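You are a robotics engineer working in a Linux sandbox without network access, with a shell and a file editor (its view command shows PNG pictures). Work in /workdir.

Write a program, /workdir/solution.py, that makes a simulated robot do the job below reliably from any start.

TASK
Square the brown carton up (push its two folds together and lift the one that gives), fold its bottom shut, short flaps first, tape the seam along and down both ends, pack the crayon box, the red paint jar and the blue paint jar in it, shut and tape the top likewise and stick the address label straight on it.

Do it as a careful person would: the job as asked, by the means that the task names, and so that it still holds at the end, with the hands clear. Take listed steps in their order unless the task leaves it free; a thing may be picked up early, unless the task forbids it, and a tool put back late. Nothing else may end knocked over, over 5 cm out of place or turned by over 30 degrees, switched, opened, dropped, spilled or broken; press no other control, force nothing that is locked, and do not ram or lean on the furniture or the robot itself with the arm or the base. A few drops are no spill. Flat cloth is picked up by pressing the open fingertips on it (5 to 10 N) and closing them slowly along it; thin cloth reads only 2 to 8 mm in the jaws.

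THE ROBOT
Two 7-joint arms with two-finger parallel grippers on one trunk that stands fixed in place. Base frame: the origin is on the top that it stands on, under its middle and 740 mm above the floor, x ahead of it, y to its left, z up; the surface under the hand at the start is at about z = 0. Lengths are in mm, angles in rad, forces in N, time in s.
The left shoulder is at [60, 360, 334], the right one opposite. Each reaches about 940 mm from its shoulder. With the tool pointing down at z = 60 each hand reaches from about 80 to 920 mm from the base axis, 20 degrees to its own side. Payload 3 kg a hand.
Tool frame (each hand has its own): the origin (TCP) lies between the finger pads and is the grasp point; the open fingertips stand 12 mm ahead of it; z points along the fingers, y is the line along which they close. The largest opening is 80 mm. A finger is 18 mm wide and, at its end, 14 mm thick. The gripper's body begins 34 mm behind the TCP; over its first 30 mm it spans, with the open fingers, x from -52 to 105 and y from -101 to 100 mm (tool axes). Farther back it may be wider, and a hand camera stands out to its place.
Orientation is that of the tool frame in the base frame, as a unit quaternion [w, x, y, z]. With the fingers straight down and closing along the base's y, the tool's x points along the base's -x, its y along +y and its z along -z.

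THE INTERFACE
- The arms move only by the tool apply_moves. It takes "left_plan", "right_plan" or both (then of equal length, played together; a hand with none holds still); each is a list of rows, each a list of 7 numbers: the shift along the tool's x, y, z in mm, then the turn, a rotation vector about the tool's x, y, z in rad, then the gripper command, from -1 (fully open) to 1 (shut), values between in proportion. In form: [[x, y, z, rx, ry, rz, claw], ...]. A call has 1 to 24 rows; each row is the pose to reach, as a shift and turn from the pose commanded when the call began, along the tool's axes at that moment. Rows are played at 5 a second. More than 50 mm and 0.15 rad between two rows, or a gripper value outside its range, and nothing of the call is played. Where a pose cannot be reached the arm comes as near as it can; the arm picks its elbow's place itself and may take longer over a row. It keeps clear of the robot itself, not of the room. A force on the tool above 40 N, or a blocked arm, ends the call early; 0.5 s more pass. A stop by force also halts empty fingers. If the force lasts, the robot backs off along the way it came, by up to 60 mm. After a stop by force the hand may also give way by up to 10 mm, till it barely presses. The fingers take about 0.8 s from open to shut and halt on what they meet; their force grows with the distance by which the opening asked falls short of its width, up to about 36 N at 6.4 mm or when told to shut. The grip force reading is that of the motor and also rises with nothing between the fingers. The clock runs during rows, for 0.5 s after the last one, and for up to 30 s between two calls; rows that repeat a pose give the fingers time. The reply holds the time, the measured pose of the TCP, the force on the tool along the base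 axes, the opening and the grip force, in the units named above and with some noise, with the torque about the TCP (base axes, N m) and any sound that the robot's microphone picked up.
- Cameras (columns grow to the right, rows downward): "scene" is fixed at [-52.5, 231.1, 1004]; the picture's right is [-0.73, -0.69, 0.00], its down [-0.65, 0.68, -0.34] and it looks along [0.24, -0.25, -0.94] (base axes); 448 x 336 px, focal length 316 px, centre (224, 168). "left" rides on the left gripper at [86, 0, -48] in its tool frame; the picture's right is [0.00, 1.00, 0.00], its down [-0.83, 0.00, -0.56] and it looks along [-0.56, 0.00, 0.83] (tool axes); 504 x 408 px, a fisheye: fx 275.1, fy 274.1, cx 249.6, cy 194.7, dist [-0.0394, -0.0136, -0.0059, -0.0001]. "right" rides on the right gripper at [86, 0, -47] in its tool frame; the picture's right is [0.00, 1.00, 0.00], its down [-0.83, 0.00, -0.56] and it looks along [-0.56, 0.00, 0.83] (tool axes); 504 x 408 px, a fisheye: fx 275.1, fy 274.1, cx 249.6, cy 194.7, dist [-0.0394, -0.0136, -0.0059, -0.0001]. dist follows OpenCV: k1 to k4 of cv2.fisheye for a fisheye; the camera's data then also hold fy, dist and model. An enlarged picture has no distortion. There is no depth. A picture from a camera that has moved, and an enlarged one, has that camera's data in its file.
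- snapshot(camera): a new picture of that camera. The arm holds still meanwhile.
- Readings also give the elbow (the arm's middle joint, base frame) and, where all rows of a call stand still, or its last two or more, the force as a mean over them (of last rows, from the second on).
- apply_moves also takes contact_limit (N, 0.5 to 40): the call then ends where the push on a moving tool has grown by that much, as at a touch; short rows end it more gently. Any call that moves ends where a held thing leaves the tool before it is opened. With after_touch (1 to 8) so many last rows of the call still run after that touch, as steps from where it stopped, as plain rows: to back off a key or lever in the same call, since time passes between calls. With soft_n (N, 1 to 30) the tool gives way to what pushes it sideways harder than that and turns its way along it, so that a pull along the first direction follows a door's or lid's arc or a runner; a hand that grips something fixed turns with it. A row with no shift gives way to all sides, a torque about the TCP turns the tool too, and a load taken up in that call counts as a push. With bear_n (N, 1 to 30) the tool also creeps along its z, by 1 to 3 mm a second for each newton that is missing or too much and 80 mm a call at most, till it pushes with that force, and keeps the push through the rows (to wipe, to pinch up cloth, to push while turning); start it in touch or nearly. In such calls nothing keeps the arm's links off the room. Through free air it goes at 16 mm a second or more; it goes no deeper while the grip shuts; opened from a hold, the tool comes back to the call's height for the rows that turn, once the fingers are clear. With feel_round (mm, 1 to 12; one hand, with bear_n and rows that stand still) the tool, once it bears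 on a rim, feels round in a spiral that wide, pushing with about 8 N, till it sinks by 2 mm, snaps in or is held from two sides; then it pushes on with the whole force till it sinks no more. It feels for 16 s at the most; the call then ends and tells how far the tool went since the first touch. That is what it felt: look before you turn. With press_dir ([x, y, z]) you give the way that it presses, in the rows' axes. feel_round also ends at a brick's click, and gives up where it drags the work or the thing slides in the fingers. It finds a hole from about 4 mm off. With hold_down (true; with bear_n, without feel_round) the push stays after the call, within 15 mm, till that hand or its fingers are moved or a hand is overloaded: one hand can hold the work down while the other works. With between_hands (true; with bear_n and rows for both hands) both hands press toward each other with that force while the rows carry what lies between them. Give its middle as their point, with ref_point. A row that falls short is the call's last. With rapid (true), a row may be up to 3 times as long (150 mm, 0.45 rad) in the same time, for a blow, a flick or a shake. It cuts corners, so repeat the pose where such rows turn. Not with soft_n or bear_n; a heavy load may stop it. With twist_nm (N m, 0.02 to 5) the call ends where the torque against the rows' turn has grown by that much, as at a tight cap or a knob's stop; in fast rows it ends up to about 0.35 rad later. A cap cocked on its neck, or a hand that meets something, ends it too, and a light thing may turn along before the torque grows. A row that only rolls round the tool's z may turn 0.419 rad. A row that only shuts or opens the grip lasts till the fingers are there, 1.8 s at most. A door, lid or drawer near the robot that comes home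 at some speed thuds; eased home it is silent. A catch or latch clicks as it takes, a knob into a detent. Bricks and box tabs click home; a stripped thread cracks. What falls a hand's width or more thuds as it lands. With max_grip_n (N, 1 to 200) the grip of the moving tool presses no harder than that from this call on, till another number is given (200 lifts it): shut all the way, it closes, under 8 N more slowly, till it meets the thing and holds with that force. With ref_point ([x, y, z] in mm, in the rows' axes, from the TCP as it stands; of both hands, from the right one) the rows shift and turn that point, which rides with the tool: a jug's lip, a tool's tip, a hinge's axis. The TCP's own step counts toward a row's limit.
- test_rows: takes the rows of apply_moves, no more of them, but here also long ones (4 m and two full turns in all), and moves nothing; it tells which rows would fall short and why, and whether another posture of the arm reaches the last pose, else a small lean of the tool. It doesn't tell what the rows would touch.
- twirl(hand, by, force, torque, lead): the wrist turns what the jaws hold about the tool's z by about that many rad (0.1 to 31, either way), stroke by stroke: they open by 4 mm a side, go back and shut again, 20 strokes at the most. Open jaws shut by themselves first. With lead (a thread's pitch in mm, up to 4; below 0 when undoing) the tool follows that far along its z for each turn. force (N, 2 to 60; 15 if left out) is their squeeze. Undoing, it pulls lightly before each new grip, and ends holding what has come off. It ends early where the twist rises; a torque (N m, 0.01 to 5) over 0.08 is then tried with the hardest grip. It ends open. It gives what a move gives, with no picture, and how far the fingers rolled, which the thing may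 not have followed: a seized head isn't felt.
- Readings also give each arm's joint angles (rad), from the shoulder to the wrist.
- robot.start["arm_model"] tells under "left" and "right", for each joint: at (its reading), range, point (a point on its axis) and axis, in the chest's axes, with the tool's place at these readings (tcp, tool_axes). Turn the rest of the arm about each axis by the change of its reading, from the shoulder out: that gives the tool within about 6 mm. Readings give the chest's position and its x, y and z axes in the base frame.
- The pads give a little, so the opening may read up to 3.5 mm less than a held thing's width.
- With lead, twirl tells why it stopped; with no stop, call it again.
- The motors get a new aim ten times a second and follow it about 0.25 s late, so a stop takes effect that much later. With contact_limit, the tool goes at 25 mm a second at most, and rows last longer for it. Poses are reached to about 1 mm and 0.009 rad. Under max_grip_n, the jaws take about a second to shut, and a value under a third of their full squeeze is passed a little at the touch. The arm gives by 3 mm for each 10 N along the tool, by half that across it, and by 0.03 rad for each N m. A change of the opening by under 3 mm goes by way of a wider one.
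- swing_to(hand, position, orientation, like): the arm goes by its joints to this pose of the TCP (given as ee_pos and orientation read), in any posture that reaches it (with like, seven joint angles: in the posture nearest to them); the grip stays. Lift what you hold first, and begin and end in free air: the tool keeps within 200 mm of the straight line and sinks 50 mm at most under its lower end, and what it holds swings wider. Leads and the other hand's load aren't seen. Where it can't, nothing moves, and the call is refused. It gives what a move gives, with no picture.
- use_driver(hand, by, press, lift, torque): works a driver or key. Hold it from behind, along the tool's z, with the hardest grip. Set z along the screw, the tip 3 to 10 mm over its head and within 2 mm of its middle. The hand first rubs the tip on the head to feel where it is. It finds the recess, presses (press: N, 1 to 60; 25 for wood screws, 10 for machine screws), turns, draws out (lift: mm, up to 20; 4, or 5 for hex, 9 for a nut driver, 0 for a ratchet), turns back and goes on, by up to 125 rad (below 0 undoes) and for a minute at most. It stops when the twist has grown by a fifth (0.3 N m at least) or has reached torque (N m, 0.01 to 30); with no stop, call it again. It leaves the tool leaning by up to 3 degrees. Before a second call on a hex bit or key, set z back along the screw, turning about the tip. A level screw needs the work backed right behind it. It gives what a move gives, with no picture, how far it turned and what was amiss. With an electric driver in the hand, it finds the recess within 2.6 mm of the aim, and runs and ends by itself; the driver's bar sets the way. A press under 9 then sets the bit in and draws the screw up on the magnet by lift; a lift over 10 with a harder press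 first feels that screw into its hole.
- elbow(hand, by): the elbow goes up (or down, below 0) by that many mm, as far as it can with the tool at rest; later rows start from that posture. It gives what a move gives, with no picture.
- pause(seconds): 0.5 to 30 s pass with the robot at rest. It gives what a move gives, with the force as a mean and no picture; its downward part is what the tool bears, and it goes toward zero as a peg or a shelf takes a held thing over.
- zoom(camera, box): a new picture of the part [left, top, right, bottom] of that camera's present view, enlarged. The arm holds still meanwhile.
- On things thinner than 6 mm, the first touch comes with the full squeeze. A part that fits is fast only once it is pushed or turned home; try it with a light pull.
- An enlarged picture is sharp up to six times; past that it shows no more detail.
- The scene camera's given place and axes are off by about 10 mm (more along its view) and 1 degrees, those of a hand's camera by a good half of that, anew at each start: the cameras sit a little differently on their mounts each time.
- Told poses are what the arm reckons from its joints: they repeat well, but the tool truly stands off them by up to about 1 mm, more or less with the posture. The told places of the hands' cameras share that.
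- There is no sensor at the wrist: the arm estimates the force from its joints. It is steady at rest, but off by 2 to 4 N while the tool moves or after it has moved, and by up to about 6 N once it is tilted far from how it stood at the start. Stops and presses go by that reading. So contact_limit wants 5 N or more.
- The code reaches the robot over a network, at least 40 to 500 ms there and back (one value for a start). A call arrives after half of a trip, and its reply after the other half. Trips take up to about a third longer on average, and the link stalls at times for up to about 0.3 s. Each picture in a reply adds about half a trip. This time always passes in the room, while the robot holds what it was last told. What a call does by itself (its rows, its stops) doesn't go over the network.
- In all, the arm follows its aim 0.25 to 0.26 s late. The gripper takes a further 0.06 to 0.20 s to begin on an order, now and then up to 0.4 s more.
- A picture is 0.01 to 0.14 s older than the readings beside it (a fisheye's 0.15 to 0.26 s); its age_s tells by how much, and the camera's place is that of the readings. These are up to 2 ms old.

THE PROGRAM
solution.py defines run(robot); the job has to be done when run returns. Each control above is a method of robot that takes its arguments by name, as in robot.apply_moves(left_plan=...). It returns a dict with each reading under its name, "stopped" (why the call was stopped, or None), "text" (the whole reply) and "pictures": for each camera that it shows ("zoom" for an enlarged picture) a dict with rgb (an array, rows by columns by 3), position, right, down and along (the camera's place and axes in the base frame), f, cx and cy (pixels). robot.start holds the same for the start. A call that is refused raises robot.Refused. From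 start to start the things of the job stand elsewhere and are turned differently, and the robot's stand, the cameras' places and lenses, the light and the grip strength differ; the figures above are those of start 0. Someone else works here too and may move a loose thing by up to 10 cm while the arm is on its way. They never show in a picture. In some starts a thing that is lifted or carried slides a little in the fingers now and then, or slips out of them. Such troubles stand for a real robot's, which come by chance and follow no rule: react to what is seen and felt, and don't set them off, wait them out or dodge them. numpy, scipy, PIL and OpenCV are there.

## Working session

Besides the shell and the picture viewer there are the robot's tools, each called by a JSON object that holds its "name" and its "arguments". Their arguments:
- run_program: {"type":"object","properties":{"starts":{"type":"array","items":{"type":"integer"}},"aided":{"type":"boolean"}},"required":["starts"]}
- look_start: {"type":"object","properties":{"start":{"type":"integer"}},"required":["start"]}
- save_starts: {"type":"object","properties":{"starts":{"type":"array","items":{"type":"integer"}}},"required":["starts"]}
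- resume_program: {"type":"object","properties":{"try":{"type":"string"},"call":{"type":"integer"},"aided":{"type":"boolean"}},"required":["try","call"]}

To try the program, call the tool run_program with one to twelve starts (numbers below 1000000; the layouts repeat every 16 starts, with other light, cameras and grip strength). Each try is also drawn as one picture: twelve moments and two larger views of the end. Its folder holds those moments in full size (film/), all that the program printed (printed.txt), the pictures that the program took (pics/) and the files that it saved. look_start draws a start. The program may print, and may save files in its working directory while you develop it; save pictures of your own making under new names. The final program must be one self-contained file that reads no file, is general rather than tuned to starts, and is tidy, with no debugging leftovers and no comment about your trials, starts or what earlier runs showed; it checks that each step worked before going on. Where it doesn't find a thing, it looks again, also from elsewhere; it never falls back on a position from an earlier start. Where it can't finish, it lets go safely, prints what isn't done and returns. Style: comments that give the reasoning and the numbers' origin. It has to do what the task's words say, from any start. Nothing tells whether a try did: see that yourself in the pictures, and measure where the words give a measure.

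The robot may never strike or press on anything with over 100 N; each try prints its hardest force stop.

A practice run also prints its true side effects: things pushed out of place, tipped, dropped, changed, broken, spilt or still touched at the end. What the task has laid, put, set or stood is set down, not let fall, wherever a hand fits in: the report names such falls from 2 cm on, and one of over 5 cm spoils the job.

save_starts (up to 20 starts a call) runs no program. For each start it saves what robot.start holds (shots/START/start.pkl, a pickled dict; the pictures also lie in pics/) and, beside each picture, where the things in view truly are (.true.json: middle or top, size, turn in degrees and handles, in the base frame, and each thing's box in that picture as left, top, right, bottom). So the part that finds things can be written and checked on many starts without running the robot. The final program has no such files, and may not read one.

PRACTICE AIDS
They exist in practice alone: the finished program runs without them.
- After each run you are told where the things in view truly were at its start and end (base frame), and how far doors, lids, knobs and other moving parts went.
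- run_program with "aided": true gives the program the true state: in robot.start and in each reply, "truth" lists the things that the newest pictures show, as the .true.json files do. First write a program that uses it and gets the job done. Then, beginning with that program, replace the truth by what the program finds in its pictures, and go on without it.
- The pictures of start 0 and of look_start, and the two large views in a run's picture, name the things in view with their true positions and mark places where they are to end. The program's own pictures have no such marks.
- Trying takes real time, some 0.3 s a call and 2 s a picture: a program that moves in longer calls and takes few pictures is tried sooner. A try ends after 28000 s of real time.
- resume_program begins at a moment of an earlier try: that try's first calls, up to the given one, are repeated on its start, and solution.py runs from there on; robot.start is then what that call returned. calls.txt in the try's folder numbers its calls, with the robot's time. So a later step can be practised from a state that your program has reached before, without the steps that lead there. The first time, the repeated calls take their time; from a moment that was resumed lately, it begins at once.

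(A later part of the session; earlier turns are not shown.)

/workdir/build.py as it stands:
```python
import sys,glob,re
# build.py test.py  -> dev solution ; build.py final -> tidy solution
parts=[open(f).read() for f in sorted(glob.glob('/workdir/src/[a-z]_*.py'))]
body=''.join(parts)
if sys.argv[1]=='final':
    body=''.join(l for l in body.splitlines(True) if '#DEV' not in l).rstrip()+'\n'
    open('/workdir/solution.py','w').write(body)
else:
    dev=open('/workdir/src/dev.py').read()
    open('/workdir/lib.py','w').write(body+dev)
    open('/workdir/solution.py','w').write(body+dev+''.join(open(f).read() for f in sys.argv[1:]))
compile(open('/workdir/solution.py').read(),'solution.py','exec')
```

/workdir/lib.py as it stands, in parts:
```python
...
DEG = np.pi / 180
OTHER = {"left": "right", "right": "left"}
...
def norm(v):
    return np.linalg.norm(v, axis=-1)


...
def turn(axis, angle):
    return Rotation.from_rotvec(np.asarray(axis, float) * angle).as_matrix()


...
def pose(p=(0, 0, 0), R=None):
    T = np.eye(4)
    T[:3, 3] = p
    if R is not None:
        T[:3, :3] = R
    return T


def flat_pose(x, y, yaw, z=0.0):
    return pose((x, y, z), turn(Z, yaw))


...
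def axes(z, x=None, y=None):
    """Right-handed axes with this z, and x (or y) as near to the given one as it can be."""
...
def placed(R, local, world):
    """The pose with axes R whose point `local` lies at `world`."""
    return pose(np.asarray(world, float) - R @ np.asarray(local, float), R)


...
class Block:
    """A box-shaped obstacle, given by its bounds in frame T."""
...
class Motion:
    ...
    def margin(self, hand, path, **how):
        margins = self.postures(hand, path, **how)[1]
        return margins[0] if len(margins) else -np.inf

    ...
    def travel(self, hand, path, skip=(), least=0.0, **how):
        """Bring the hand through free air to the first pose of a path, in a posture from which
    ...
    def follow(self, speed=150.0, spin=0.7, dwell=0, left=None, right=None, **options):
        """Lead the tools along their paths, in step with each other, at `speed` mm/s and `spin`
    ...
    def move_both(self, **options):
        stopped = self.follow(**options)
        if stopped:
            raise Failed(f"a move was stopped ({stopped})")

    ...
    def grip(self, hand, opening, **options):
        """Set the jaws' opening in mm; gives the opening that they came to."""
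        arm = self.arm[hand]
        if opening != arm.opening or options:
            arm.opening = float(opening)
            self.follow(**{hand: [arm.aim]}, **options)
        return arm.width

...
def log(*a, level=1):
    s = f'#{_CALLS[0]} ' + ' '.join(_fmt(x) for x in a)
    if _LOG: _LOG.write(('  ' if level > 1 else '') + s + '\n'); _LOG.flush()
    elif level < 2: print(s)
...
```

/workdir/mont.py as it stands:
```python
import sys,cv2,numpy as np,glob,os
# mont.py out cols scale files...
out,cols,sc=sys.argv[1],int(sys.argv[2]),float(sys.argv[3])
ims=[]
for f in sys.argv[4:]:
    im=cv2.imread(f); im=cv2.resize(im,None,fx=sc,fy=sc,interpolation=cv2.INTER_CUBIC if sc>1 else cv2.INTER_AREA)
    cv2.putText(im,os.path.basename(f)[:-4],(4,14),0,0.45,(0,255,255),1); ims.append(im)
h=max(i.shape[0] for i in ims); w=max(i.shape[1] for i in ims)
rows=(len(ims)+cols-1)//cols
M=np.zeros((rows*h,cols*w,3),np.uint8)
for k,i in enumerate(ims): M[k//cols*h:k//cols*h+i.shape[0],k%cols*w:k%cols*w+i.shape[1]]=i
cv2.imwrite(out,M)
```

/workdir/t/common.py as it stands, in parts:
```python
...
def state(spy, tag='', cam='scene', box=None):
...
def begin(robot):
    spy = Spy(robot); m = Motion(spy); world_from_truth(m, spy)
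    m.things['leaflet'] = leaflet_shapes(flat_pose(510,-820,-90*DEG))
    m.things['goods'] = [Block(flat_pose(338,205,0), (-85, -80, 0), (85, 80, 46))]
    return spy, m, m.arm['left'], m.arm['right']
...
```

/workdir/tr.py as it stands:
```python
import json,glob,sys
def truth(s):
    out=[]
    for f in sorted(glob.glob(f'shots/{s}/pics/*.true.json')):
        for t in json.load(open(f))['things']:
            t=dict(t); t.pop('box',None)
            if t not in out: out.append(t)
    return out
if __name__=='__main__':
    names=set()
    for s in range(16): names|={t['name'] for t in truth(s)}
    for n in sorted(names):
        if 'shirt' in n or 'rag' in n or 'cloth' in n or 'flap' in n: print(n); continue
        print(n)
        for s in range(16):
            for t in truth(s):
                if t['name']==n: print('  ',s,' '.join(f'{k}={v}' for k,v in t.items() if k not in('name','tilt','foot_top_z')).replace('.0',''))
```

```bash
cd /workdir && cat t/common.py t/e10.py t/e11.py t/e12.py last.sh mock.py
```

```text
def leaflet_shapes(T):
    lean = T @ pose((0, -96, 0), turn(X, -28 * DEG))
    return [Block(lean, (-212, 0, 0), (212, 20, 302)), Block(T, (-212, 10, 0), (212, 98, 195))]
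def world_from_truth(m, spy):
    t = spy.truth
    fp = lambda n: flat_pose(*t[n]['centre'][:2], t[n]['yaw'] * DEG)
    if 'carton leaflet' in t: m.things['leaflet'] = leaflet_shapes(fp('carton leaflet'))
    else: m.things['leaflet'] = leaflet_shapes(flat_pose(510, -165, -90 * DEG))
    if 'goods board' in t: m.things['goods'] = [Block(fp('goods board'), (-85, -80, 0), (85, 80, 46))]
    m.things['feeder'] = [Block(flat_pose(60, 165, 0), (-85, -60, 0), (60, 60, 76))]
    m.things['gun'] = [Post((188, -480), 56, 58), Block(flat_pose(170, -515, 10 * DEG), (-155, -35, 0), (153, 0, 56))]
    m.things["wall"] = [Block(pose(), (722, -2000, 0), (900, 2000, 2000)), Block(pose(), (-900, -1300, 0), (900, -1070, 2000)), Block(pose(), (450,-2000,712),(900,2000,1100))]
def state(spy, tag='', cam='scene', box=None):
    r = spy.zoom(camera=cam, box=box) if box else spy.snapshot(camera=cam)
    s = []
    for t in r.get('truth') or []:
        n = t['name']
        if n.startswith('brown carton') and 'now' in t: s.append(n[13:].replace(' flap', '').replace('bottom', 'B').replace('top', 'T') + f"={t['now']:.0f}")
        elif n in ('brown carton',) or ('tape' in n and ('gun' not in n or t['centre'][2]>32)): s.append(f"{n} {t.get('centre')} yaw {t.get('yaw')} tilt {t.get('tilt')};")
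    log('STATE', tag, ' '.join(sorted(s)))
    return r
def down(heading, tilt=0.0):
    """tool down, camera (tool x) toward heading; tilt>0 leans the hand's back toward the camera side"""
    h = vec(np.cos(heading), np.sin(heading), 0)
    return axes(-Z * np.cos(tilt) - h * np.sin(tilt), x=h + Z * -np.sin(tilt) * 1e-3)
def drag(m, hand, F, G, press, z, skip=()):
    a = m.arm[hand]
    m.travel(hand, [moved(F @ press, Z*(z+60)), moved(F@press, Z*(z+14)), moved(G@press,Z*(z+14))], fingers=False, skip=skip)
    m.shift(hand, -Z*38)
    m.follow(**{hand:[moved(a.aim, -Z*20)]}, contact_limit=6, speed=15)
    m.follow(**{hand:[a.aim]}, dwell=4, bear_n=10)
    log(m.follow(**{hand:[G @ inv(F) @ a.aim]}, bear_n=10, speed=90), a.T[:3,3], a.force)
    m.shift(hand, Z*70)
def move_leaflet(m, A, B):
    R = m.arm['right']
    g = pose((0, -94, 0), turn(X, -27.5 * DEG)) @ pose((0, 0, 287), turn(Y,-35*DEG)@axes(-Z, x=X))
    up = pose((0, 0, -45))
    m.grip('right', 50)
    m.travel('right', [A@g@up, A@g, B@g, B@g@up], skip=('leaflet',))
    m.move('right', A@g, speed=60); m.robot.snapshot(camera='right'); f0=R.force
    log('leaflet width', m.grip('right', 0), R.force-f0)
    m.move('right', moved(A@g,Z*4)); m.rest(); log(R.force-f0, R.moment)
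    m.move('right', moved(B@g,Z*4), B@g)
    m.grip('right', 50); m.move('right', B@g@up)
    m.things['leaflet'] = leaflet_shapes(B)
CAMT = pose((86,0,-48), Rotation.from_matrix(np.array([[0,1,0],[-0.827,0,-0.562],[-0.562,0,0.827]]).T).as_matrix())
def campose(pos, target, right):
    return pose(pos, axes(vec(*target)-vec(*pos), x=right)) @ inv(CAMT)

def begin(robot):
    spy = Spy(robot); m = Motion(spy); world_from_truth(m, spy)
    m.things['leaflet'] = leaflet_shapes(flat_pose(510,-820,-90*DEG))
    m.things['goods'] = [Block(flat_pose(338,205,0), (-85, -80, 0), (85, 80, 46))]
    return spy, m, m.arm['left'], m.arm['right']
box=[205,0,345,105]
def roll_paths(c, a, n, dest, yaw, sign, z0=0, lean=45*DEG):
    """c contact middle, a long axis (to left), n left end wall normal; turn sign*90deg about a"""
    u0 = turn(a, -sign*45*DEG) @ Z
    out = {}
    for hand, s in (('left', 1), ('right', -1)):
        u = unit(u0 - n*(n@u0)); nn = s*n
        R = axes(-nn*np.cos(lean) - u*np.sin(lean), x=nn)
        out[hand] = lambda g, R=R, s=s: placed(R, (-9,0,12.4), c + s*a*(104+g))
    moves = []
    for f in np.linspace(0,1,7):
        p = c + f*(dest-c); p[2] = 152
        moves.append(pose(p, turn(Z, yaw*f) @ turn(a, sign*f*90*DEG)) @ pose(-c))
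    moves.append(moved(moves[-1], Z*(dest[2]-152)))
    return out, moves
def roll(m, spy, c, a, n, dest, yaw, sign):
    H, moves = roll_paths(c, a, n, dest, yaw, sign)
    L, R = m.arm['left'], m.arm['right']
    for h in H:
        m.grip(h, 60)
        m.travel(h, [H[h](40), H[h](0)] + [M@H[h](0) for M in moves] + [moves[-1]@H[h](30)], skip=('carton',))
    m.move_both(**{h: [H[h](8)] for h in H}); f0 = (L.force-R.force)@a
    m.move_both(**{h: [H[h](-4)] for h in H}, speed=25); log('squeeze', ((L.force-R.force)@a-f0)/2)
    m.move_both(**{h: [M@H[h](-4) for M in moves] for h in H}, speed=90, spin=0.5); log('squeeze', L.force-R.force)
    state(spy, 'rolled', box=box)
    m.move_both(**{h: [moves[-1]@H[h](g) for g in (4,40)] for h in H}, speed=50)
    state(spy, 'let go', box=box)
def run(robot):
    spy,m,L,R=begin(robot)
    C=flat_pose(455,-98.5,90*DEG)
    m.things['carton']=[Block(C,(-112,-76,0),(112,76,238))]
    m.move_both(left=[moved(L.aim,vec(0,30,20))],right=[moved(R.aim,vec(0,-30,20))])
    def P(h,d,z,p,off=22):
        S=C@pose(R=turn(Z,0 if h=='left' else np.pi))
        return S@placed(down(0,(90-p)*DEG),(9,0,12.4),(100-d,off,163+z))
    def arc(h,f):
        r=np.interp(f,[0,20,40,90,125],[45,42,30,22,22]); p=np.interp(f,[60,110],[15,35])
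        return P(h,r*np.sin(f*DEG)-4*np.cos(f*DEG),r*np.cos(f*DEG)+4*np.sin(f*DEG),p)
    for h in OTHER:
        m.grip(h,30)
        m.travel(h,[P(h,-45,45,15)]+[arc(h,f) for f in (0,40,90,125)],skip=('carton',))
    m.move_both(**{h:[P(h,-25,45,15)] for h in OTHER}); f0=L.force,R.force; a0=-10
    for a1 in (10,30,50,70,90,110,125):
        st=m.follow(**{h:[arc(h,f) for f in np.linspace(a0,a1,4)[1:]] for h in OTHER},speed=30); a0=a1
        log(a1,st,L.force-f0[0],R.force-f0[1]); state(spy,box=box)
        if st: break
    m.follow(**{h:[arc(h,f) for f in (90,60,30)]+[P(h,-40,45,15)] for h in OTHER},speed=50)
    state(spy,box=box); state(spy,cam='left'); state(spy,cam='right')
def run(robot):
    spy,m,L,R=begin(robot)
    C=flat_pose(455,-98,92*DEG)
    m.things['carton']=[Block(C,(-104,-76,0),(104,76,238))]
    def P(h,d,z,t,off=0):
        S=C@pose(R=turn(Z,-np.pi/2 if h=='left' else np.pi/2))
        return S@placed(down(0,t*DEG),(-9,0,12.4),(70-d,off,167+z))
    def arc(h,f):
        r=np.interp(f,[0,50,90],[56,52,36]); t=np.interp(f,[0,60],[15,25])
        return P(h,r*np.sin(f*DEG)-4*np.cos(f*DEG),r*np.cos(f*DEG)+4*np.sin(f*DEG)+np.interp(f,[65,90],[0,7.5]),t)
    for h in OTHER:
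        m.grip(h,80)
        m.travel(h,[P(h,-35,70,15)]+[arc(h,f) for f in (0,40,90)],skip=('carton',))
    m.move_both(**{h:[P(h,-20,56,15)] for h in OTHER}); f0=L.force,R.force; a0=-10
    for a1 in (4,8,14,22,35,50,70,88):
        st=m.follow(**{h:[arc(h,f) for f in np.linspace(a0,a1,4)[1:]] for h in OTHER},speed=30); a0=a1
        log(a1,st,L.force-f0[0],R.force-f0[1]); state(spy,box=box)
        if st or norm(L.force-f0[0])>22: break
    state(spy,cam='left'); state(spy,cam='right')
def run(robot):
    spy,m,L,R=begin(robot)
    C=flat_pose(455,-98,92*DEG,167)
    m.things['carton']=[Block(C,(-104,-76,-167),(104,76,71))]
    def P(h,side,finger,d,z,roll,opening,s=75,pitch=22):
        e=1 if h=='left' else -1
        R0=turn(X,side*roll*DEG)@axes(vec(-e*np.cos(pitch*DEG),0,-np.sin(pitch*DEG)),x=-Z)
        k=np.sign(R0[1,1])*side
        y=-k*(opening/2+14) if finger=='in' else k*opening/2
        return (C@placed(R0,(9,y,12.4),(e*s,side*(70-d),z)),opening)
    def fold(h,side,f,r=34):
        return P(h,side,'out',r*np.sin(f*DEG)-4*np.cos(f*DEG),r*np.cos(f*DEG)+4*np.sin(f*DEG)-3,np.interp(f,[40,60,90],[28,8,-8]),np.interp(f,[40,60],[42,52]))
    def go(tag,speed=30,**k):
        st=m.follow(**k,speed=speed); log(tag,st,L.force-f0[0],R.force-f0[1]); state(spy,box=box)
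        if st: raise Failed(st)
    S=1
    f0=L.force,R.force
    go('ready',80,**{h:[P(h,S,'in',64,16,28,80,s=135),P(h,S,'in',64,16,28,80,s=90)] for h in OTHER}); f0=L.force,R.force
    go('short',**{h:[P(h,S,'in',64,8,28,80,s=78),P(h,S,'in',64,-6,28,80)] for h in OTHER})
    go('close1',12,**{h:[P(h,S,'in',64,-6,28,58)] for h in OTHER})
    go('close2',12,**{h:[P(h,S,'in',64,-5,28,42)] for h in OTHER})
    go('60',**{h:[fold(h,S,50),fold(h,S,60)] for h in OTHER})
    go('90',**{h:[fold(h,S,75),fold(h,S,90)] for h in OTHER})
    go('tuck',left=[P('left',S,'out',34,0,-8,6)])
    h='right'
    go('away',80,right=[P(h,S,'out',34,20,0,52),P(h,S,'out',34,20,0,52,s=130),P(h,-S,'in',64,16,28,80,s=130),P(h,-S,'in',64,16,28,80)])
    go('short',right=[P(h,-S,'in',64,-5,28,80)])
    go('close',12,right=[P(h,-S,'in',64,-5,28,42)])
    go('90',right=[fold(h,-S,f) for f in (50,60,75,90)])
    go('spread',left=[P('left',S,'out',34,0,-14,6),P('left',S,'out',34,0,-14,72),P('left',S,'out',34,-1,0,72)])
    go('leave',80,right=[P(h,-S,'out',34,30,0,52),P(h,-S,'out',34,40,0,52,s=160)])
    state(spy,cam='left'); state(spy,cam='right')
#!/bin/bash
# last.sh [cols scale] : log of the last run + montage of its zoom pictures
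d=$(ls -d /workdir/runs/* | tail -1); echo $d
grep -v '^  ' $d/log.txt | sed "s/ [a-z]* [BT]=-\?0//g" | cut -c1-${W:-260} | tail -${N:-60}
rm -f /workdir/v/m.png; f=$(ls $d/pics/*.png | grep -v '/000_' | tail -${P:-12})
[ -n "$f" ] && python3 /workdir/mont.py /workdir/v/m.png ${1:-4} ${2:-0.8} $f
import sys,pickle,runpy,numpy as np
from scipy.spatial.transform import Rotation
import lib
from lib import *
from tr import truth
class Mock:
    class Refused(Exception): pass
    def __init__(s,start):
        s.start=pickle.load(open(f'/workdir/shots/{start}/start.pkl','rb')); s.tr=truth(start); s.start['truth']=s.tr
        s.a={h:Arm(h,s.start) for h in OTHER}; s.t=0; s.n=0; s.trace=[]
    def rep(s,stopped=None):
        r={'stopped':stopped,'t':round(s.t,1),'text':'','pictures':{}}; s.n+=1
        for h,a in s.a.items():
            T=a.chain.tool_pose(a.q)
            r.update({h+'_ee_pos':T[:3,3],h+'_orientation':np.roll(Rotation.from_matrix(T[:3,:3]).as_quat(),1),h+'_joint angles':a.q,h+'_ft_force':[0,0,0],h+'_moment':[0,0,0],h+'_grip_width':a.opening})
        return r
    def swing_to(s,hand,position,orientation,like=None):
        a=s.a[hand]; a.aim=pose(position,Rotation.from_quat(np.roll(orientation,-1)).as_matrix())
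        a.q=a.chain.solve(np.array(like),a.aim,20)[0][0]; s.t+=1.5; return s.rep()
    def apply_moves(s,left_plan=None,right_plan=None,**k):
        for h,p in (('left',left_plan),('right',right_plan)):
            if p is None: continue
            a=s.a[h]; A=a.aim; assert 1<=len(p)<=24
            for row in p:
                T=A@pose(row[:3],turn(row[3:6],1)); d=gap(T,a.aim); assert d[0]<=50.01 and d[1]<=0.1501,d
                a.aim=T; a.q=a.chain.solve(a.q,T,8)[0][0]; a.opening=(1-row[6])*40
            n=len(p)
        s.t+=n/5+.5
        return s.rep('the force on the tool changed by as much as was asked' if 'contact_limit' in k else None)
    def pause(s,seconds): s.t+=seconds; return s.rep()
    def snapshot(s,camera): r=s.rep(); r['pictures']={camera:s.start['pictures'][camera]}; return r
    def zoom(s,camera,box): r=s.rep(); r['pictures']={'zoom':s.start['pictures']['scene']}; return r
if __name__=='__main__':
    m=Mock(int(sys.argv[1]))
    if len(sys.argv)>2:
        import re
        for line in ''.join(open(f'runs/{r}_start{sys.argv[1]}/log.txt').read() for r in sys.argv[2:]).splitlines():
            k=re.search(r'(?:rows|swing) (left|right).* q \[(.*?)\]',line)
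            if k: a=m.a[k[1]]; a.q=np.array(k[2].split(),float); a.aim=a.chain.tool_pose(a.q)
        m.start.update({k:v for k,v in m.rep().items() if k!='pictures'})
    g=runpy.run_path('/workdir/solution.py'); g['run'].__globals__['MOCK']=True
    g['run'](m); print('mock ok',m.t,'s',m.n,'calls')
```

View /workdir/start0/pics/000_scene.png

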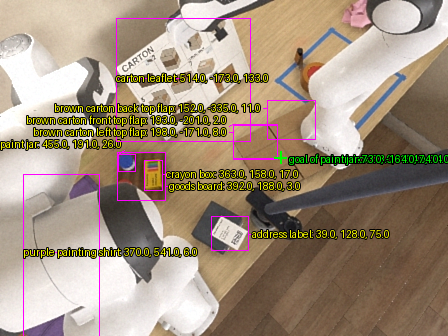

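```bash
cd /workdir && ./last.sh 4 0.9; ls runs/025_start14 runs/025_start14/film; ls v; ls runs/021_start14/pics
```

```text
/workdir/runs/025_start14
#1 ready None [0.80 1.10 -0.30] [-0.40 -1.60 -0.80]
#2 STATE  back wall=91 brown carton [383.0, -98.0, 119.0] yaw -88.0 tilt 90; left B=56 left wall=89 right B=58 right wall=89
#3 short None [-1.20 2.20 5.80] [-1.30 -0.70 4.40]
#4 STATE  back wall=92 brown carton [383.0, -99.0, 119.0] yaw -88.0 tilt 90; left B=94 left wall=88 right B=93 right wall=88
#5 close1 None [-1.70 0.10 5.70] [-2.80 -0.30 9.10]
#6 STATE  back wall=92 brown carton [385.0, -99.0, 119.0] yaw -88.0 tilt 90; front B=14 front T=-3 left B=92 left wall=88 right B=92 right wall=88
#7 close2 None [-4.10 0.50 9.10] [-2.10 0.40 6.90]
#8 STATE  back wall=92 brown carton [396.0, -99.0, 119.0] yaw -88.0 tilt 90; front B=20 front T=-6 left B=88 left wall=88 right B=89 right wall=88
#9 60 None [-0.50 -0.10 0.40] [-2.10 1.50 2.20]
#10 STATE  back wall=91 brown carton [422.0, -97.0, 119.0] yaw -87.0 tilt 90; front B=6 front T=-1 left B=73 left wall=89 right B=66 right wall=89
#11 90 None [-0.40 -1.40 1.70] [0.30 0.90 2.60]
#12 STATE  back wall=91 brown carton [426.0, -98.0, 119.0] yaw -85.0 tilt 90; front B=5 front T=-1 left B=71 left wall=89 right B=67 right wall=89
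#13 rows left t 163.4 [417.1 -15.9 181.5] err [-0.18 0.24 1.22] 0.01 F [-0.40 -0.20 -3.60] w 7.00 q [0.89 0.14 -0.27 2.54 2.08 0.95 -2.83] stopped in row 4 (left hand): the held thing left the tool
#13 tuck stopped in row 4 (left hand): the held thing left the tool [0.90 0.00 1.50] [-1.20 1.80 3.10]
#14 STATE  back wall=90 brown carton [426.0, -98.0, 119.0] yaw -87.0 tilt 89; front B=-2 left B=80 left wall=90 right B=68 right wall=90
runs/025_start14:
calls.txt
film
film.png
log.txt
pics
printed.txt
solution.py

runs/025_start14/film:
00_149s.png
01_149s.png
02_149s.png
03_157s.png
04_157s.png
05_157s.png
06_157s.png
07_157s.png
08_157s.png
09_164s.png
10_164s.png
11_164s.png
all.png
fix14_left.npy
fix14_right.npy
l.png
m.png
s0.png
000_left.json
000_left.png
000_right.json
000_right.png
000_scene.json
000_scene.png
004_left.json
004_left.png
008_left.json
008_left.png
013_left.json
013_left.png
019_left.json
019_left.png
024_left.json
024_left.png
025_zoom.json
025_zoom.png
030_left.json
030_left.png
035_right.json
035_right.png
040_right.json
040_right.png
044_right.json
044_right.png
049_right.json
049_right.png
053_right.json
053_right.png
054_zoom.json
054_zoom.png
057_right.json
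057_right.png
059_zoom.json
059_zoom.png
062_right.json
062_right.png
063_zoom.json
063_zoom.png
069_right.json
069_right.png
070_zoom.json
070_zoom.png
074_right.json
074_right.png
075_zoom.json
075_zoom.png
078_right.json
078_right.png
079_zoom.json
079_zoom.png
083_right.json
083_right.png
084_zoom.json
084_zoom.png
```

View /workdir/v/m.png

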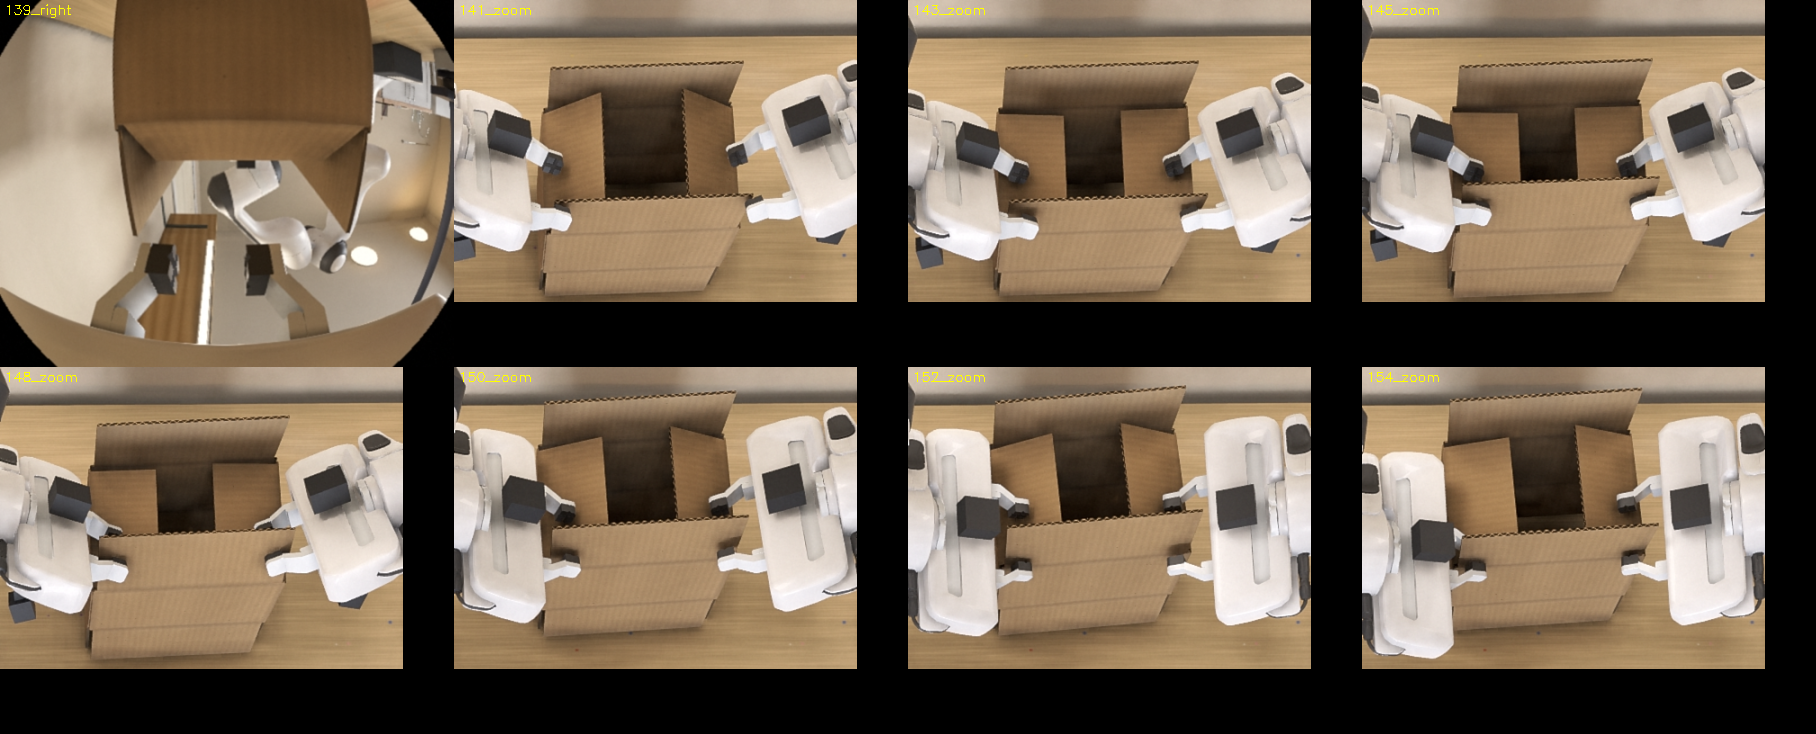

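```bash
cd /workdir && python3 mont.py v/l.png 3 0.9 runs/021_start14/pics/0{25,54,59,63,70,75,79,84}_zoom.png
```

```text
(no output)
```

```bash
cd /workdir && grep -v '^  ' runs/023_start14/log.txt | sed "s/ [a-z]* [BT]=-\?0//g" | cut -c1-220; grep -v '^  ' runs/024_start14/log.txt | sed "s/ [a-z]* [BT]=-\?0//g" | cut -c1-220; python3 -c "
from tr import truth
for t in truth(14): print({k:v for k,v in t.items() if k!='box'})"
```

```text
#10 10 None [-0.20 3.70 2.30] [-0.60 0.30 1.80]
#11 STATE  back wall=91 brown carton [383.0, -98.0, 119.0] yaw -88.0 tilt 90; left B=10 left wall=89 right B=9 right wall=89
#12 30 None [1.10 4.10 6.70] [0.80 -2.40 8.50]
#13 STATE  back wall=91 brown carton [383.0, -98.0, 119.0] yaw -88.0 tilt 90; left B=26 left wall=89 right B=25 right wall=89
#14 50 None [-1.80 2.00 7.80] [3.10 1.40 9.80]
#15 STATE  back wall=91 brown carton [383.0, -98.0, 119.0] yaw -88.0 tilt 90; left B=44 left wall=89 right B=42 right wall=89
#16 70 None [0.20 0.50 8.40] [-0.50 2.00 9.50]
#17 STATE  back wall=91 brown carton [383.0, -98.0, 119.0] yaw -88.0 tilt 90; left B=61 left wall=89 right B=60 right wall=89
#18 90 None [2.70 1.40 7.90] [-1.50 3.00 9.00]
#19 STATE  back wall=91 brown carton [383.0, -98.0, 119.0] yaw -88.0 tilt 90; left B=77 left wall=89 right B=78 right wall=89
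#20 110 None [0.50 -0.90 8.50] [-0.50 3.90 8.30]
#21 STATE  back wall=91 brown carton [383.0, -98.0, 119.0] yaw -88.0 tilt 90; left B=97 left wall=89 right B=97 right wall=89
#22 125 None [0.60 -1.70 7.10] [0.60 4.90 6.90]
#23 STATE  back wall=91 brown carton [383.0, -98.0, 119.0] yaw -88.0 tilt 90; left B=111 left wall=89 right B=113 right wall=89
#25 STATE  back wall=91 brown carton [383.0, -98.0, 119.0] yaw -88.0 tilt 90; left B=56 left wall=89 right B=58 right wall=89
#26 STATE  back wall=91 brown carton [383.0, -98.0, 119.0] yaw -88.0 tilt 90; left B=56 left wall=89 right B=58 right wall=89
#27 STATE  back wall=91 brown carton [383.0, -98.0, 119.0] yaw -88.0 tilt 90; left B=56 left wall=89 right B=58 right wall=89
#13 4 None [2.30 1.30 0.00] [-4.20 -1.20 0.50]
#14 STATE  back B=3 back wall=92 brown carton [383.0, -98.0, 119.0] yaw -88.0 tilt 90; front B=3 left B=56 left wall=88 right B=58 right wall=88
#15 8 None [6.50 0.50 1.40] [-6.90 -1.70 1.80]
#16 STATE  back B=5 back wall=90 brown carton [384.0, -100.0, 119.0] yaw -88.0 tilt 90; front B=5 left B=56 left wall=90 right B=58 right wall=90
#17 14 None [20.8 -0.70 -0.50] [-19.3 -3.40 4.10]
#18 STATE  back B=5 back wall=90 brown carton [385.0, -99.0, 119.0] yaw -87.0 tilt 90; front B=5 left B=57 left wall=90 right B=58 right wall=90
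#19 rows left t 175.9 [538.0 -90.3 232.4] err [17.2 5.40 4.74] 0.04 F [4.20 -0.80 -0.90] w 79.8 q [0.93 0.57 -0.29 1.50 0.36 1.33 -2.55] stopped in row 3 (right hand): the force on the tool passed its limit at 42 N (the 
#19 rows right t 175.9 [376.9 -98.7 231.2] err [-12.3 1.60 3.54] 0.03 F [-4.20 -0.60 2.10] w 79.5 q [1.65 -0.55 -0.98 2.73 -1.03 0.76 1.42] stopped in row 3 (right hand): the force on the tool passed its limit at 42 N (t
#19 22 stopped in row 3 (right hand): the force on the tool passed its limit at 42 N (the readings are from after the stop) [4.00 -0.50 -0.40] [-3.20 -2.80 -0.80]
#20 STATE  back B=5 back wall=90 brown carton [386.0, -98.0, 119.0] yaw -87.0 tilt 90; front B=5 left B=57 left wall=90 right B=58 right wall=90
#21 STATE  back B=5 back wall=90 brown carton [386.0, -98.0, 119.0] yaw -87.0 tilt 90; front B=5 left B=57 left wall=90 right B=58 right wall=90
#22 STATE  back B=5 back wall=90 brown carton [386.0, -98.0, 119.0] yaw -87.0 tilt 90; front B=5 left B=57 left wall=90 right B=58 right wall=90
{'name': 'crayon box', 'centre': [337.0, 247.0, 17.0], 'size': [95.0, 52.0, 22.0], 'yaw': -176.0, 'tilt': 0, 'foot_top_z': [6.0, 28.0]}
{'name': 'brown carton inside', 'top': [68.0, -165.0, 74.0], 'size': [188.0, 128.0], 'yaw': -90.0}
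{'name': 'paint jar', 'centre': [384.0, 161.0, 26.0], 'size': [48.0, 48.0, 40.0], 'yaw': -179.0, 'tilt': 0, 'foot_top_z': [6.0, 46.0]}
{'name': 'paint jar', 'centre': [294.0, 159.0, 26.0], 'size': [48.0, 48.0, 40.0], 'yaw': -179.0, 'tilt': 0, 'foot_top_z': [6.0, 46.0]}
{'name': 'address label', 'centre': [22.0, 165.0, 75.0], 'size': [62.0, 90.0, 0.0], 'yaw': -90.0, 'tilt': 0, 'foot_top_z': [74.0, 76.0]}
{'name': 'carton leaflet', 'centre': [510.0, -165.0, 133.0], 'size': [420.0, 193.0, 265.0], 'yaw': -90.0, 'tilt': 0, 'foot_top_z': [0.0, 265.0]}
{'name': 'goods board', 'centre': [338.0, 205.0, 3.0], 'size': [170.0, 160.0, 6.0], 'yaw': -179.0, 'tilt': 0, 'foot_top_z': [0.0, 6.0]}
{'name': 'purple painting shirt', 'centre': [370.0, 541.0, 6.0], 'corners': [[118.0, 655.0, 8.0], [203.0, 310.0, 8.0], [536.0, 310.0, 3.0], [622.0, 655.0, 3.0]], 'top_z': 14.0, 'own_corners': [[203.0, 310.0, 8.0], [536.0, 310.0, 3.0], [622.0, 655.0, 3.0], [118.0, 655.0, 8.0]], 'lies_open': 1.0, 'neck': [370.0, 744.0, 6.0]}
{'name': 'orange painting shirt', 'centre': [330.0, 541.0, 2.0], 'corners': [[78.0, 656.0, 3.0], [163.0, 310.0, 2.0], [497.0, 310.0, 2.0], [582.0, 656.0, 2.0]], 'top_z': 7.0, 'own_corners': [[163.0, 310.0, 2.0], [497.0, 310.0, 2.0], [582.0, 656.0, 2.0], [78.0, 656.0, 3.0]], 'lies_open': 1.0, 'neck': [330.0, 744.0, 2.0]}
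```

View /workdir/v/l.png

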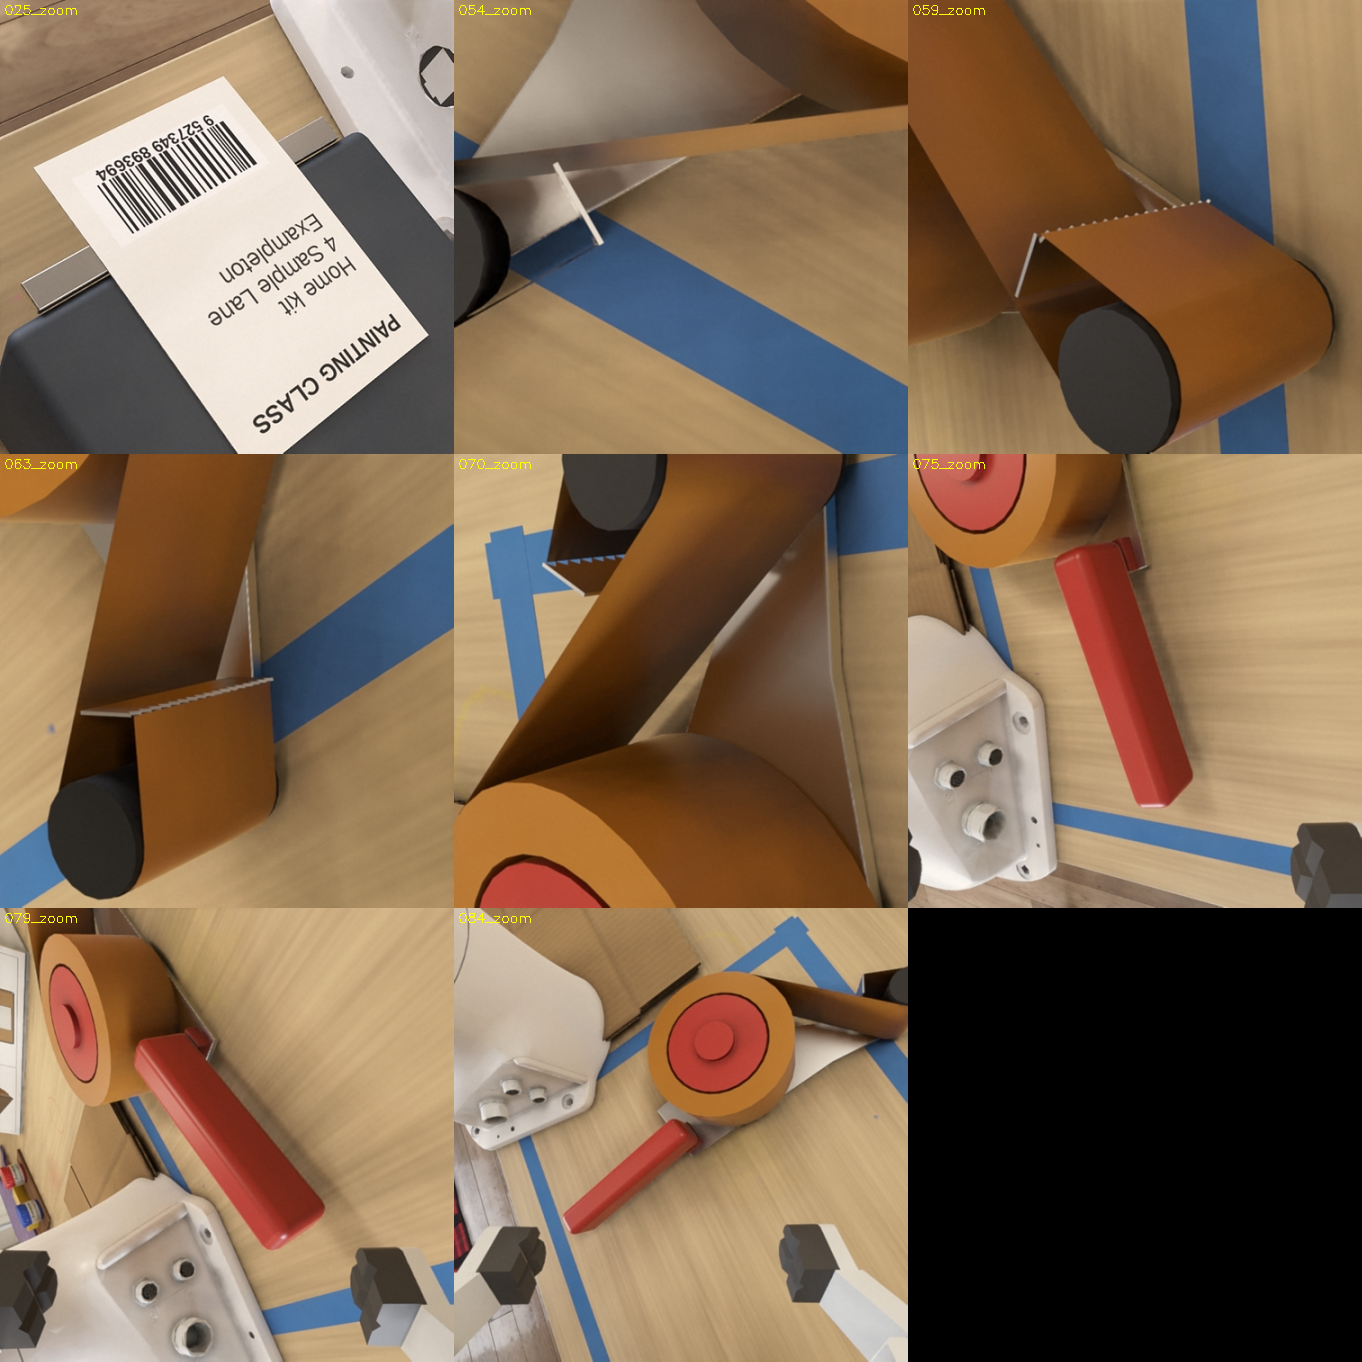

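```bash
cd /workdir && cat > t/e13.py <<'EOF'
def run(robot):
    spy,m,L,R=begin(robot)
    C=flat_pose(455,-97,92*DEG,163)
    m.things['carton']=[Block(C,(-104,-76,-163),(104,76,75))]
    def P(h,d,z,side,tilt=20,yaw=15,op=80):
        S=C@pose(R=turn(Z,0 if h=='left' else np.pi))
        R0=turn(Z,-side*yaw*DEG)@turn(Y,tilt*DEG)@axes(-Z,x=side*Y)
        k=-np.sign(R0[0,1])
        return S@placed(R0,(0,k*op/2,12.4),(100-d,0,z))
    def arc(h,f,side):
        r=np.interp(f,[0,20,40,90,150],[45,42,36,30,28])
        return P(h,r*np.sin(f*DEG)-4*np.cos(f*DEG),r*np.cos(f*DEG)+4*np.sin(f*DEG),side)
    sides={}
    for h in OTHER:
        m.grip(h,80)
        path=lambda s:[P(h,0,90,s)]+[arc(h,f,s) for f in (40,90,150)]
        mg={s:m.margin(h,path(s),skip=('carton',),other=False) for s in (1,-1)}; log(h,mg)
        sides[h]=max(mg,key=mg.get)
        m.travel(h,path(sides[h]),skip=('carton',))
    m.move_both(**{h:[arc(h,40,sides[h])] for h in OTHER},speed=60); f0=L.force,R.force; a0=40
    state(spy,box=box)
    for a1 in (90,115,125,135,145,155,162):
        st=m.follow(**{h:[arc(h,f,sides[h]) for f in np.linspace(a0,a1,4)[1:]] for h in OTHER},speed=30); a0=a1
        log(a1,st,L.force-f0[0],R.force-f0[1]); state(spy,cam='left');state(spy,cam='right')
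        if st or norm(L.force-f0[0])>22: break
    m.follow(**{h:[arc(h,f,sides[h]) for f in (120,90,60)]+[P(h,0,90,sides[h])] for h in OTHER},speed=50)
    state(spy,box=box); state(spy,cam='left'); state(spy,cam='right')
EOF
python3 build.py t/common.py t/e13.py && python3 mock.py 14 023
```

```text
#0 left {1: np.float64(65.02672896658686), -1: np.float64(48.51217484583348)}
#3 right {1: np.float64(26.9492457653274), -1: np.float64(46.06341531976761)}
#7 STATE  
#8 90 None [0.00 0.00 0.00] [0.00 0.00 0.00]
#9 STATE  
#10 STATE  
#11 115 None [0.00 0.00 0.00] [0.00 0.00 0.00]
#12 STATE  
#13 STATE  
#14 125 None [0.00 0.00 0.00] [0.00 0.00 0.00]
#15 STATE  
#16 STATE  
#17 135 None [0.00 0.00 0.00] [0.00 0.00 0.00]
#18 STATE  
#19 STATE  
#20 145 None [0.00 0.00 0.00] [0.00 0.00 0.00]
#21 STATE  
#22 STATE  
#23 155 None [0.00 0.00 0.00] [0.00 0.00 0.00]
#24 STATE  
#25 STATE  
#26 162 None [0.00 0.00 0.00] [0.00 0.00 0.00]
#27 STATE  
#28 STATE  
#30 STATE  
#31 STATE  
#32 STATE  
mock ok 21.0 s 33 calls
```

{"name": "resume_program", "arguments": {"try": "023_start14", "call": 107, "aided": true}}

```text
start 14: the program ran to its end; ended at 184 s after 34 calls; force stops 0; side effects: none; picture: runs/026_start14/film.png
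truly, at the start (base frame, mm): crayon box middle [337.0, 247.0, 17.0], turned -176.0 degrees; brown carton inside top [68.0, -165.0, 74.0], turned -90.0 degrees; paint jar middle [384.0, 161.0, 26.0], turned -179.0 degrees; paint jar middle [294.0, 159.0, 26.0], turned -179.0 degrees; address label middle [22.0, 165.0, 75.0], turned -90.0 degrees; carton leaflet middle [510.0, -165.0, 133.0], turned -90.0 degrees; goods board middle [338.0, 205.0, 3.0], turned -179.0 degrees; purple painting shirt middle [370.0, 541.0, 6.0], its own corners (two of the hem, then the upper outer ends) [[203.0, 310.0, 8.0], [536.0, 310.0, 3.0], [622.0, 655.0, 3.0], [118.0, 655.0, 8.0]], the middle of its top edge [370.0, 744.0, 6.0], 100% lying open; orange painting shirt middle [330.0, 541.0, 2.0], its own corners (two of the hem, then the upper outer ends) [[163.0, 310.0, 2.0], [497.0, 310.0, 2.0], [582.0, 656.0, 2.0], [78.0, 656.0, 3.0]], the middle of its top edge [330.0, 744.0, 2.0], 100% lying open
truly, at the end (base frame, mm): brown carton middle [382.0, -95.0, 119.0], turned -89.0 degrees; crayon box middle [337.0, 247.0, 17.0], turned -176.0 degrees; brown carton inside top [454.0, -94.0, 161.0], turned -89.0 degrees; paint jar middle [384.0, 161.0, 26.0], turned -179.0 degrees; paint jar middle [294.0, 159.0, 26.0], turned -179.0 degrees; address label middle [22.0, 165.0, 75.0], turned -90.0 degrees; brown carton right bottom flap middle [457.0, -164.0, 165.0], turned to 87.2 degrees (shut 90.0, open 0.0); brown carton left bottom flap middle [452.0, -31.0, 164.0], turned to 88.2 degrees (shut 90.0, open 0.0); brown carton right wall middle [456.0, -199.0, 119.0], turned to 87.2 degrees (shut 90.0, open 0.0); brown carton left wall middle [453.0, 4.0, 119.0], turned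 to 87.2 degrees (shut 90.0, open 0.0); brown carton back bottom flap middle [526.0, -100.0, 203.0], turned to 0.0 degrees (shut 90.0, open 0.0); brown carton front bottom flap middle [383.0, -95.0, 203.0], turned to 0.1 degrees (shut 90.0, open 0.0); brown carton back wall middle [526.0, -100.0, 119.0], turned to 92.8 degrees (shut 90.0, open 0.0); brown carton right top flap middle [456.0, -199.0, 39.0], turned to 0.0 degrees (shut 90.0, open 0.0); brown carton left top flap middle [453.0, 4.0, 39.0], turned to 0.3 degrees (shut 90.0, open 0.0); brown carton back top flap middle [526.0, -100.0, 35.0], turned to 0.3 degrees (shut 90.0, open 0.0)
truly, parts that move: brown carton left bottom flap turns from 90 (shut) to 0 (open) degrees: 56.5 at the start, 56.5 to 155.8 on the way, 88.2 at the end; brown carton right bottom flap turns from 90 (shut) to 0 (open) degrees: 57.8 at the start, 57.8 to 153.6 on the way, 87.2 at the end; brown carton left wall turns from 90 (shut) to 0 (open) degrees: 88.6 at the start, 87.2 to 88.6 on the way, 87.2 at the end; brown carton right wall turns from 90 (shut) to 0 (open) degrees: 88.6 at the start, 87.2 to 88.6 on the way, 87.2 at the end; brown carton front bottom flap turns from 90 (shut) to 0 (open) degrees: 0.1 at the start, 0.1 to 0.1 on the way, 0.1 at the end; brown carton back bottom flap turns from 90 (shut) to 0 (open) degrees: 0 at the start, 0 to 0 on the way, 0 at the end; brown carton left top flap turns from 90 (shut) to 0 (open) degrees: 0.3 at the start, 0.3 to 0.3 on the way, 0.3 at the end; brown carton right top flap turns from 90 (shut) to 0 (open) degrees: 0 at the start, 0 to 0 on the way, 0 at the end
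```

```bash
cd /workdir && P=6 ./last.sh 3 0.9
```

```text
/workdir/runs/026_start14
#1 left {1: np.float64(65.02486203545992), -1: np.float64(48.51217484583348)}
#5 right {1: np.float64(26.9492457653274), -1: np.float64(46.06341531976761)}
#9 STATE  back wall=91 brown carton [383.0, -98.0, 119.0] yaw -88.0 tilt 90; left B=56 left wall=89 right B=58 right wall=89
#10 90 None [1.80 -1.00 2.10] [0.10 0.90 3.00]
#11 STATE  back wall=91 brown carton [383.0, -98.0, 119.0] yaw -88.0 tilt 90; left B=84 left wall=89 right B=85 right wall=89
#12 STATE  back wall=91 brown carton [383.0, -98.0, 119.0] yaw -88.0 tilt 90; left B=84 left wall=89 right B=85 right wall=89
#13 115 None [0.60 -2.90 3.60] [0.80 5.40 2.30]
#14 STATE  back wall=91 brown carton [383.0, -98.0, 119.0] yaw -88.0 tilt 90; left B=107 left wall=88 right B=107 right wall=88
#15 STATE  back wall=91 brown carton [383.0, -98.0, 119.0] yaw -88.0 tilt 90; left B=107 left wall=88 right B=107 right wall=88
#16 125 None [0.90 -4.00 4.20] [-0.40 5.30 5.10]
#17 STATE  back wall=91 brown carton [383.0, -98.0, 119.0] yaw -88.0 tilt 90; left B=117 left wall=88 right B=116 right wall=88
#18 STATE  back wall=91 brown carton [383.0, -98.0, 119.0] yaw -88.0 tilt 90; left B=117 left wall=88 right B=116 right wall=88
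#19 135 None [0.10 -5.30 3.00] [-0.50 3.90 3.40]
#20 STATE  back wall=92 brown carton [383.0, -98.0, 119.0] yaw -88.0 tilt 90; left B=126 left wall=88 right B=127 right wall=88
#21 STATE  back wall=92 brown carton [383.0, -98.0, 119.0] yaw -88.0 tilt 90; left B=126 left wall=88 right B=127 right wall=88
#22 145 None [0.50 -5.10 1.70] [1.70 4.80 1.60]
#23 STATE  back wall=92 brown carton [383.0, -98.0, 119.0] yaw -88.0 tilt 90; left B=138 left wall=88 right B=137 right wall=88
#24 STATE  back wall=92 brown carton [383.0, -98.0, 119.0] yaw -88.0 tilt 90; left B=138 left wall=88 right B=137 right wall=88
#25 155 None [0.90 -5.80 1.90] [0.20 6.40 0.90]
#26 STATE  back wall=92 brown carton [383.0, -98.0, 119.0] yaw -88.0 tilt 90; left B=148 left wall=88 right B=147 right wall=88
#27 STATE  back wall=92 brown carton [383.0, -98.0, 119.0] yaw -88.0 tilt 90; left B=148 left wall=88 right B=148 right wall=88
#28 162 None [1.00 -5.30 1.20] [-0.40 5.00 1.70]
#29 STATE  back wall=92 brown carton [382.0, -98.0, 119.0] yaw -88.0 tilt 90; left B=156 left wall=88 right B=154 right wall=88
#30 STATE  back wall=92 brown carton [382.0, -98.0, 119.0] yaw -88.0 tilt 90; left B=156 left wall=88 right B=154 right wall=88
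#32 STATE  back wall=93 brown carton [382.0, -95.0, 119.0] yaw -89.0 tilt 90; left B=88 left wall=87 right B=87 right wall=87
#33 STATE  back wall=93 brown carton [382.0, -95.0, 119.0] yaw -89.0 tilt 90; left B=88 left wall=87 right B=87 right wall=87
#34 STATE  back wall=93 brown carton [382.0, -95.0, 119.0] yaw -89.0 tilt 90; left B=88 left wall=87 right B=87 right wall=87
```

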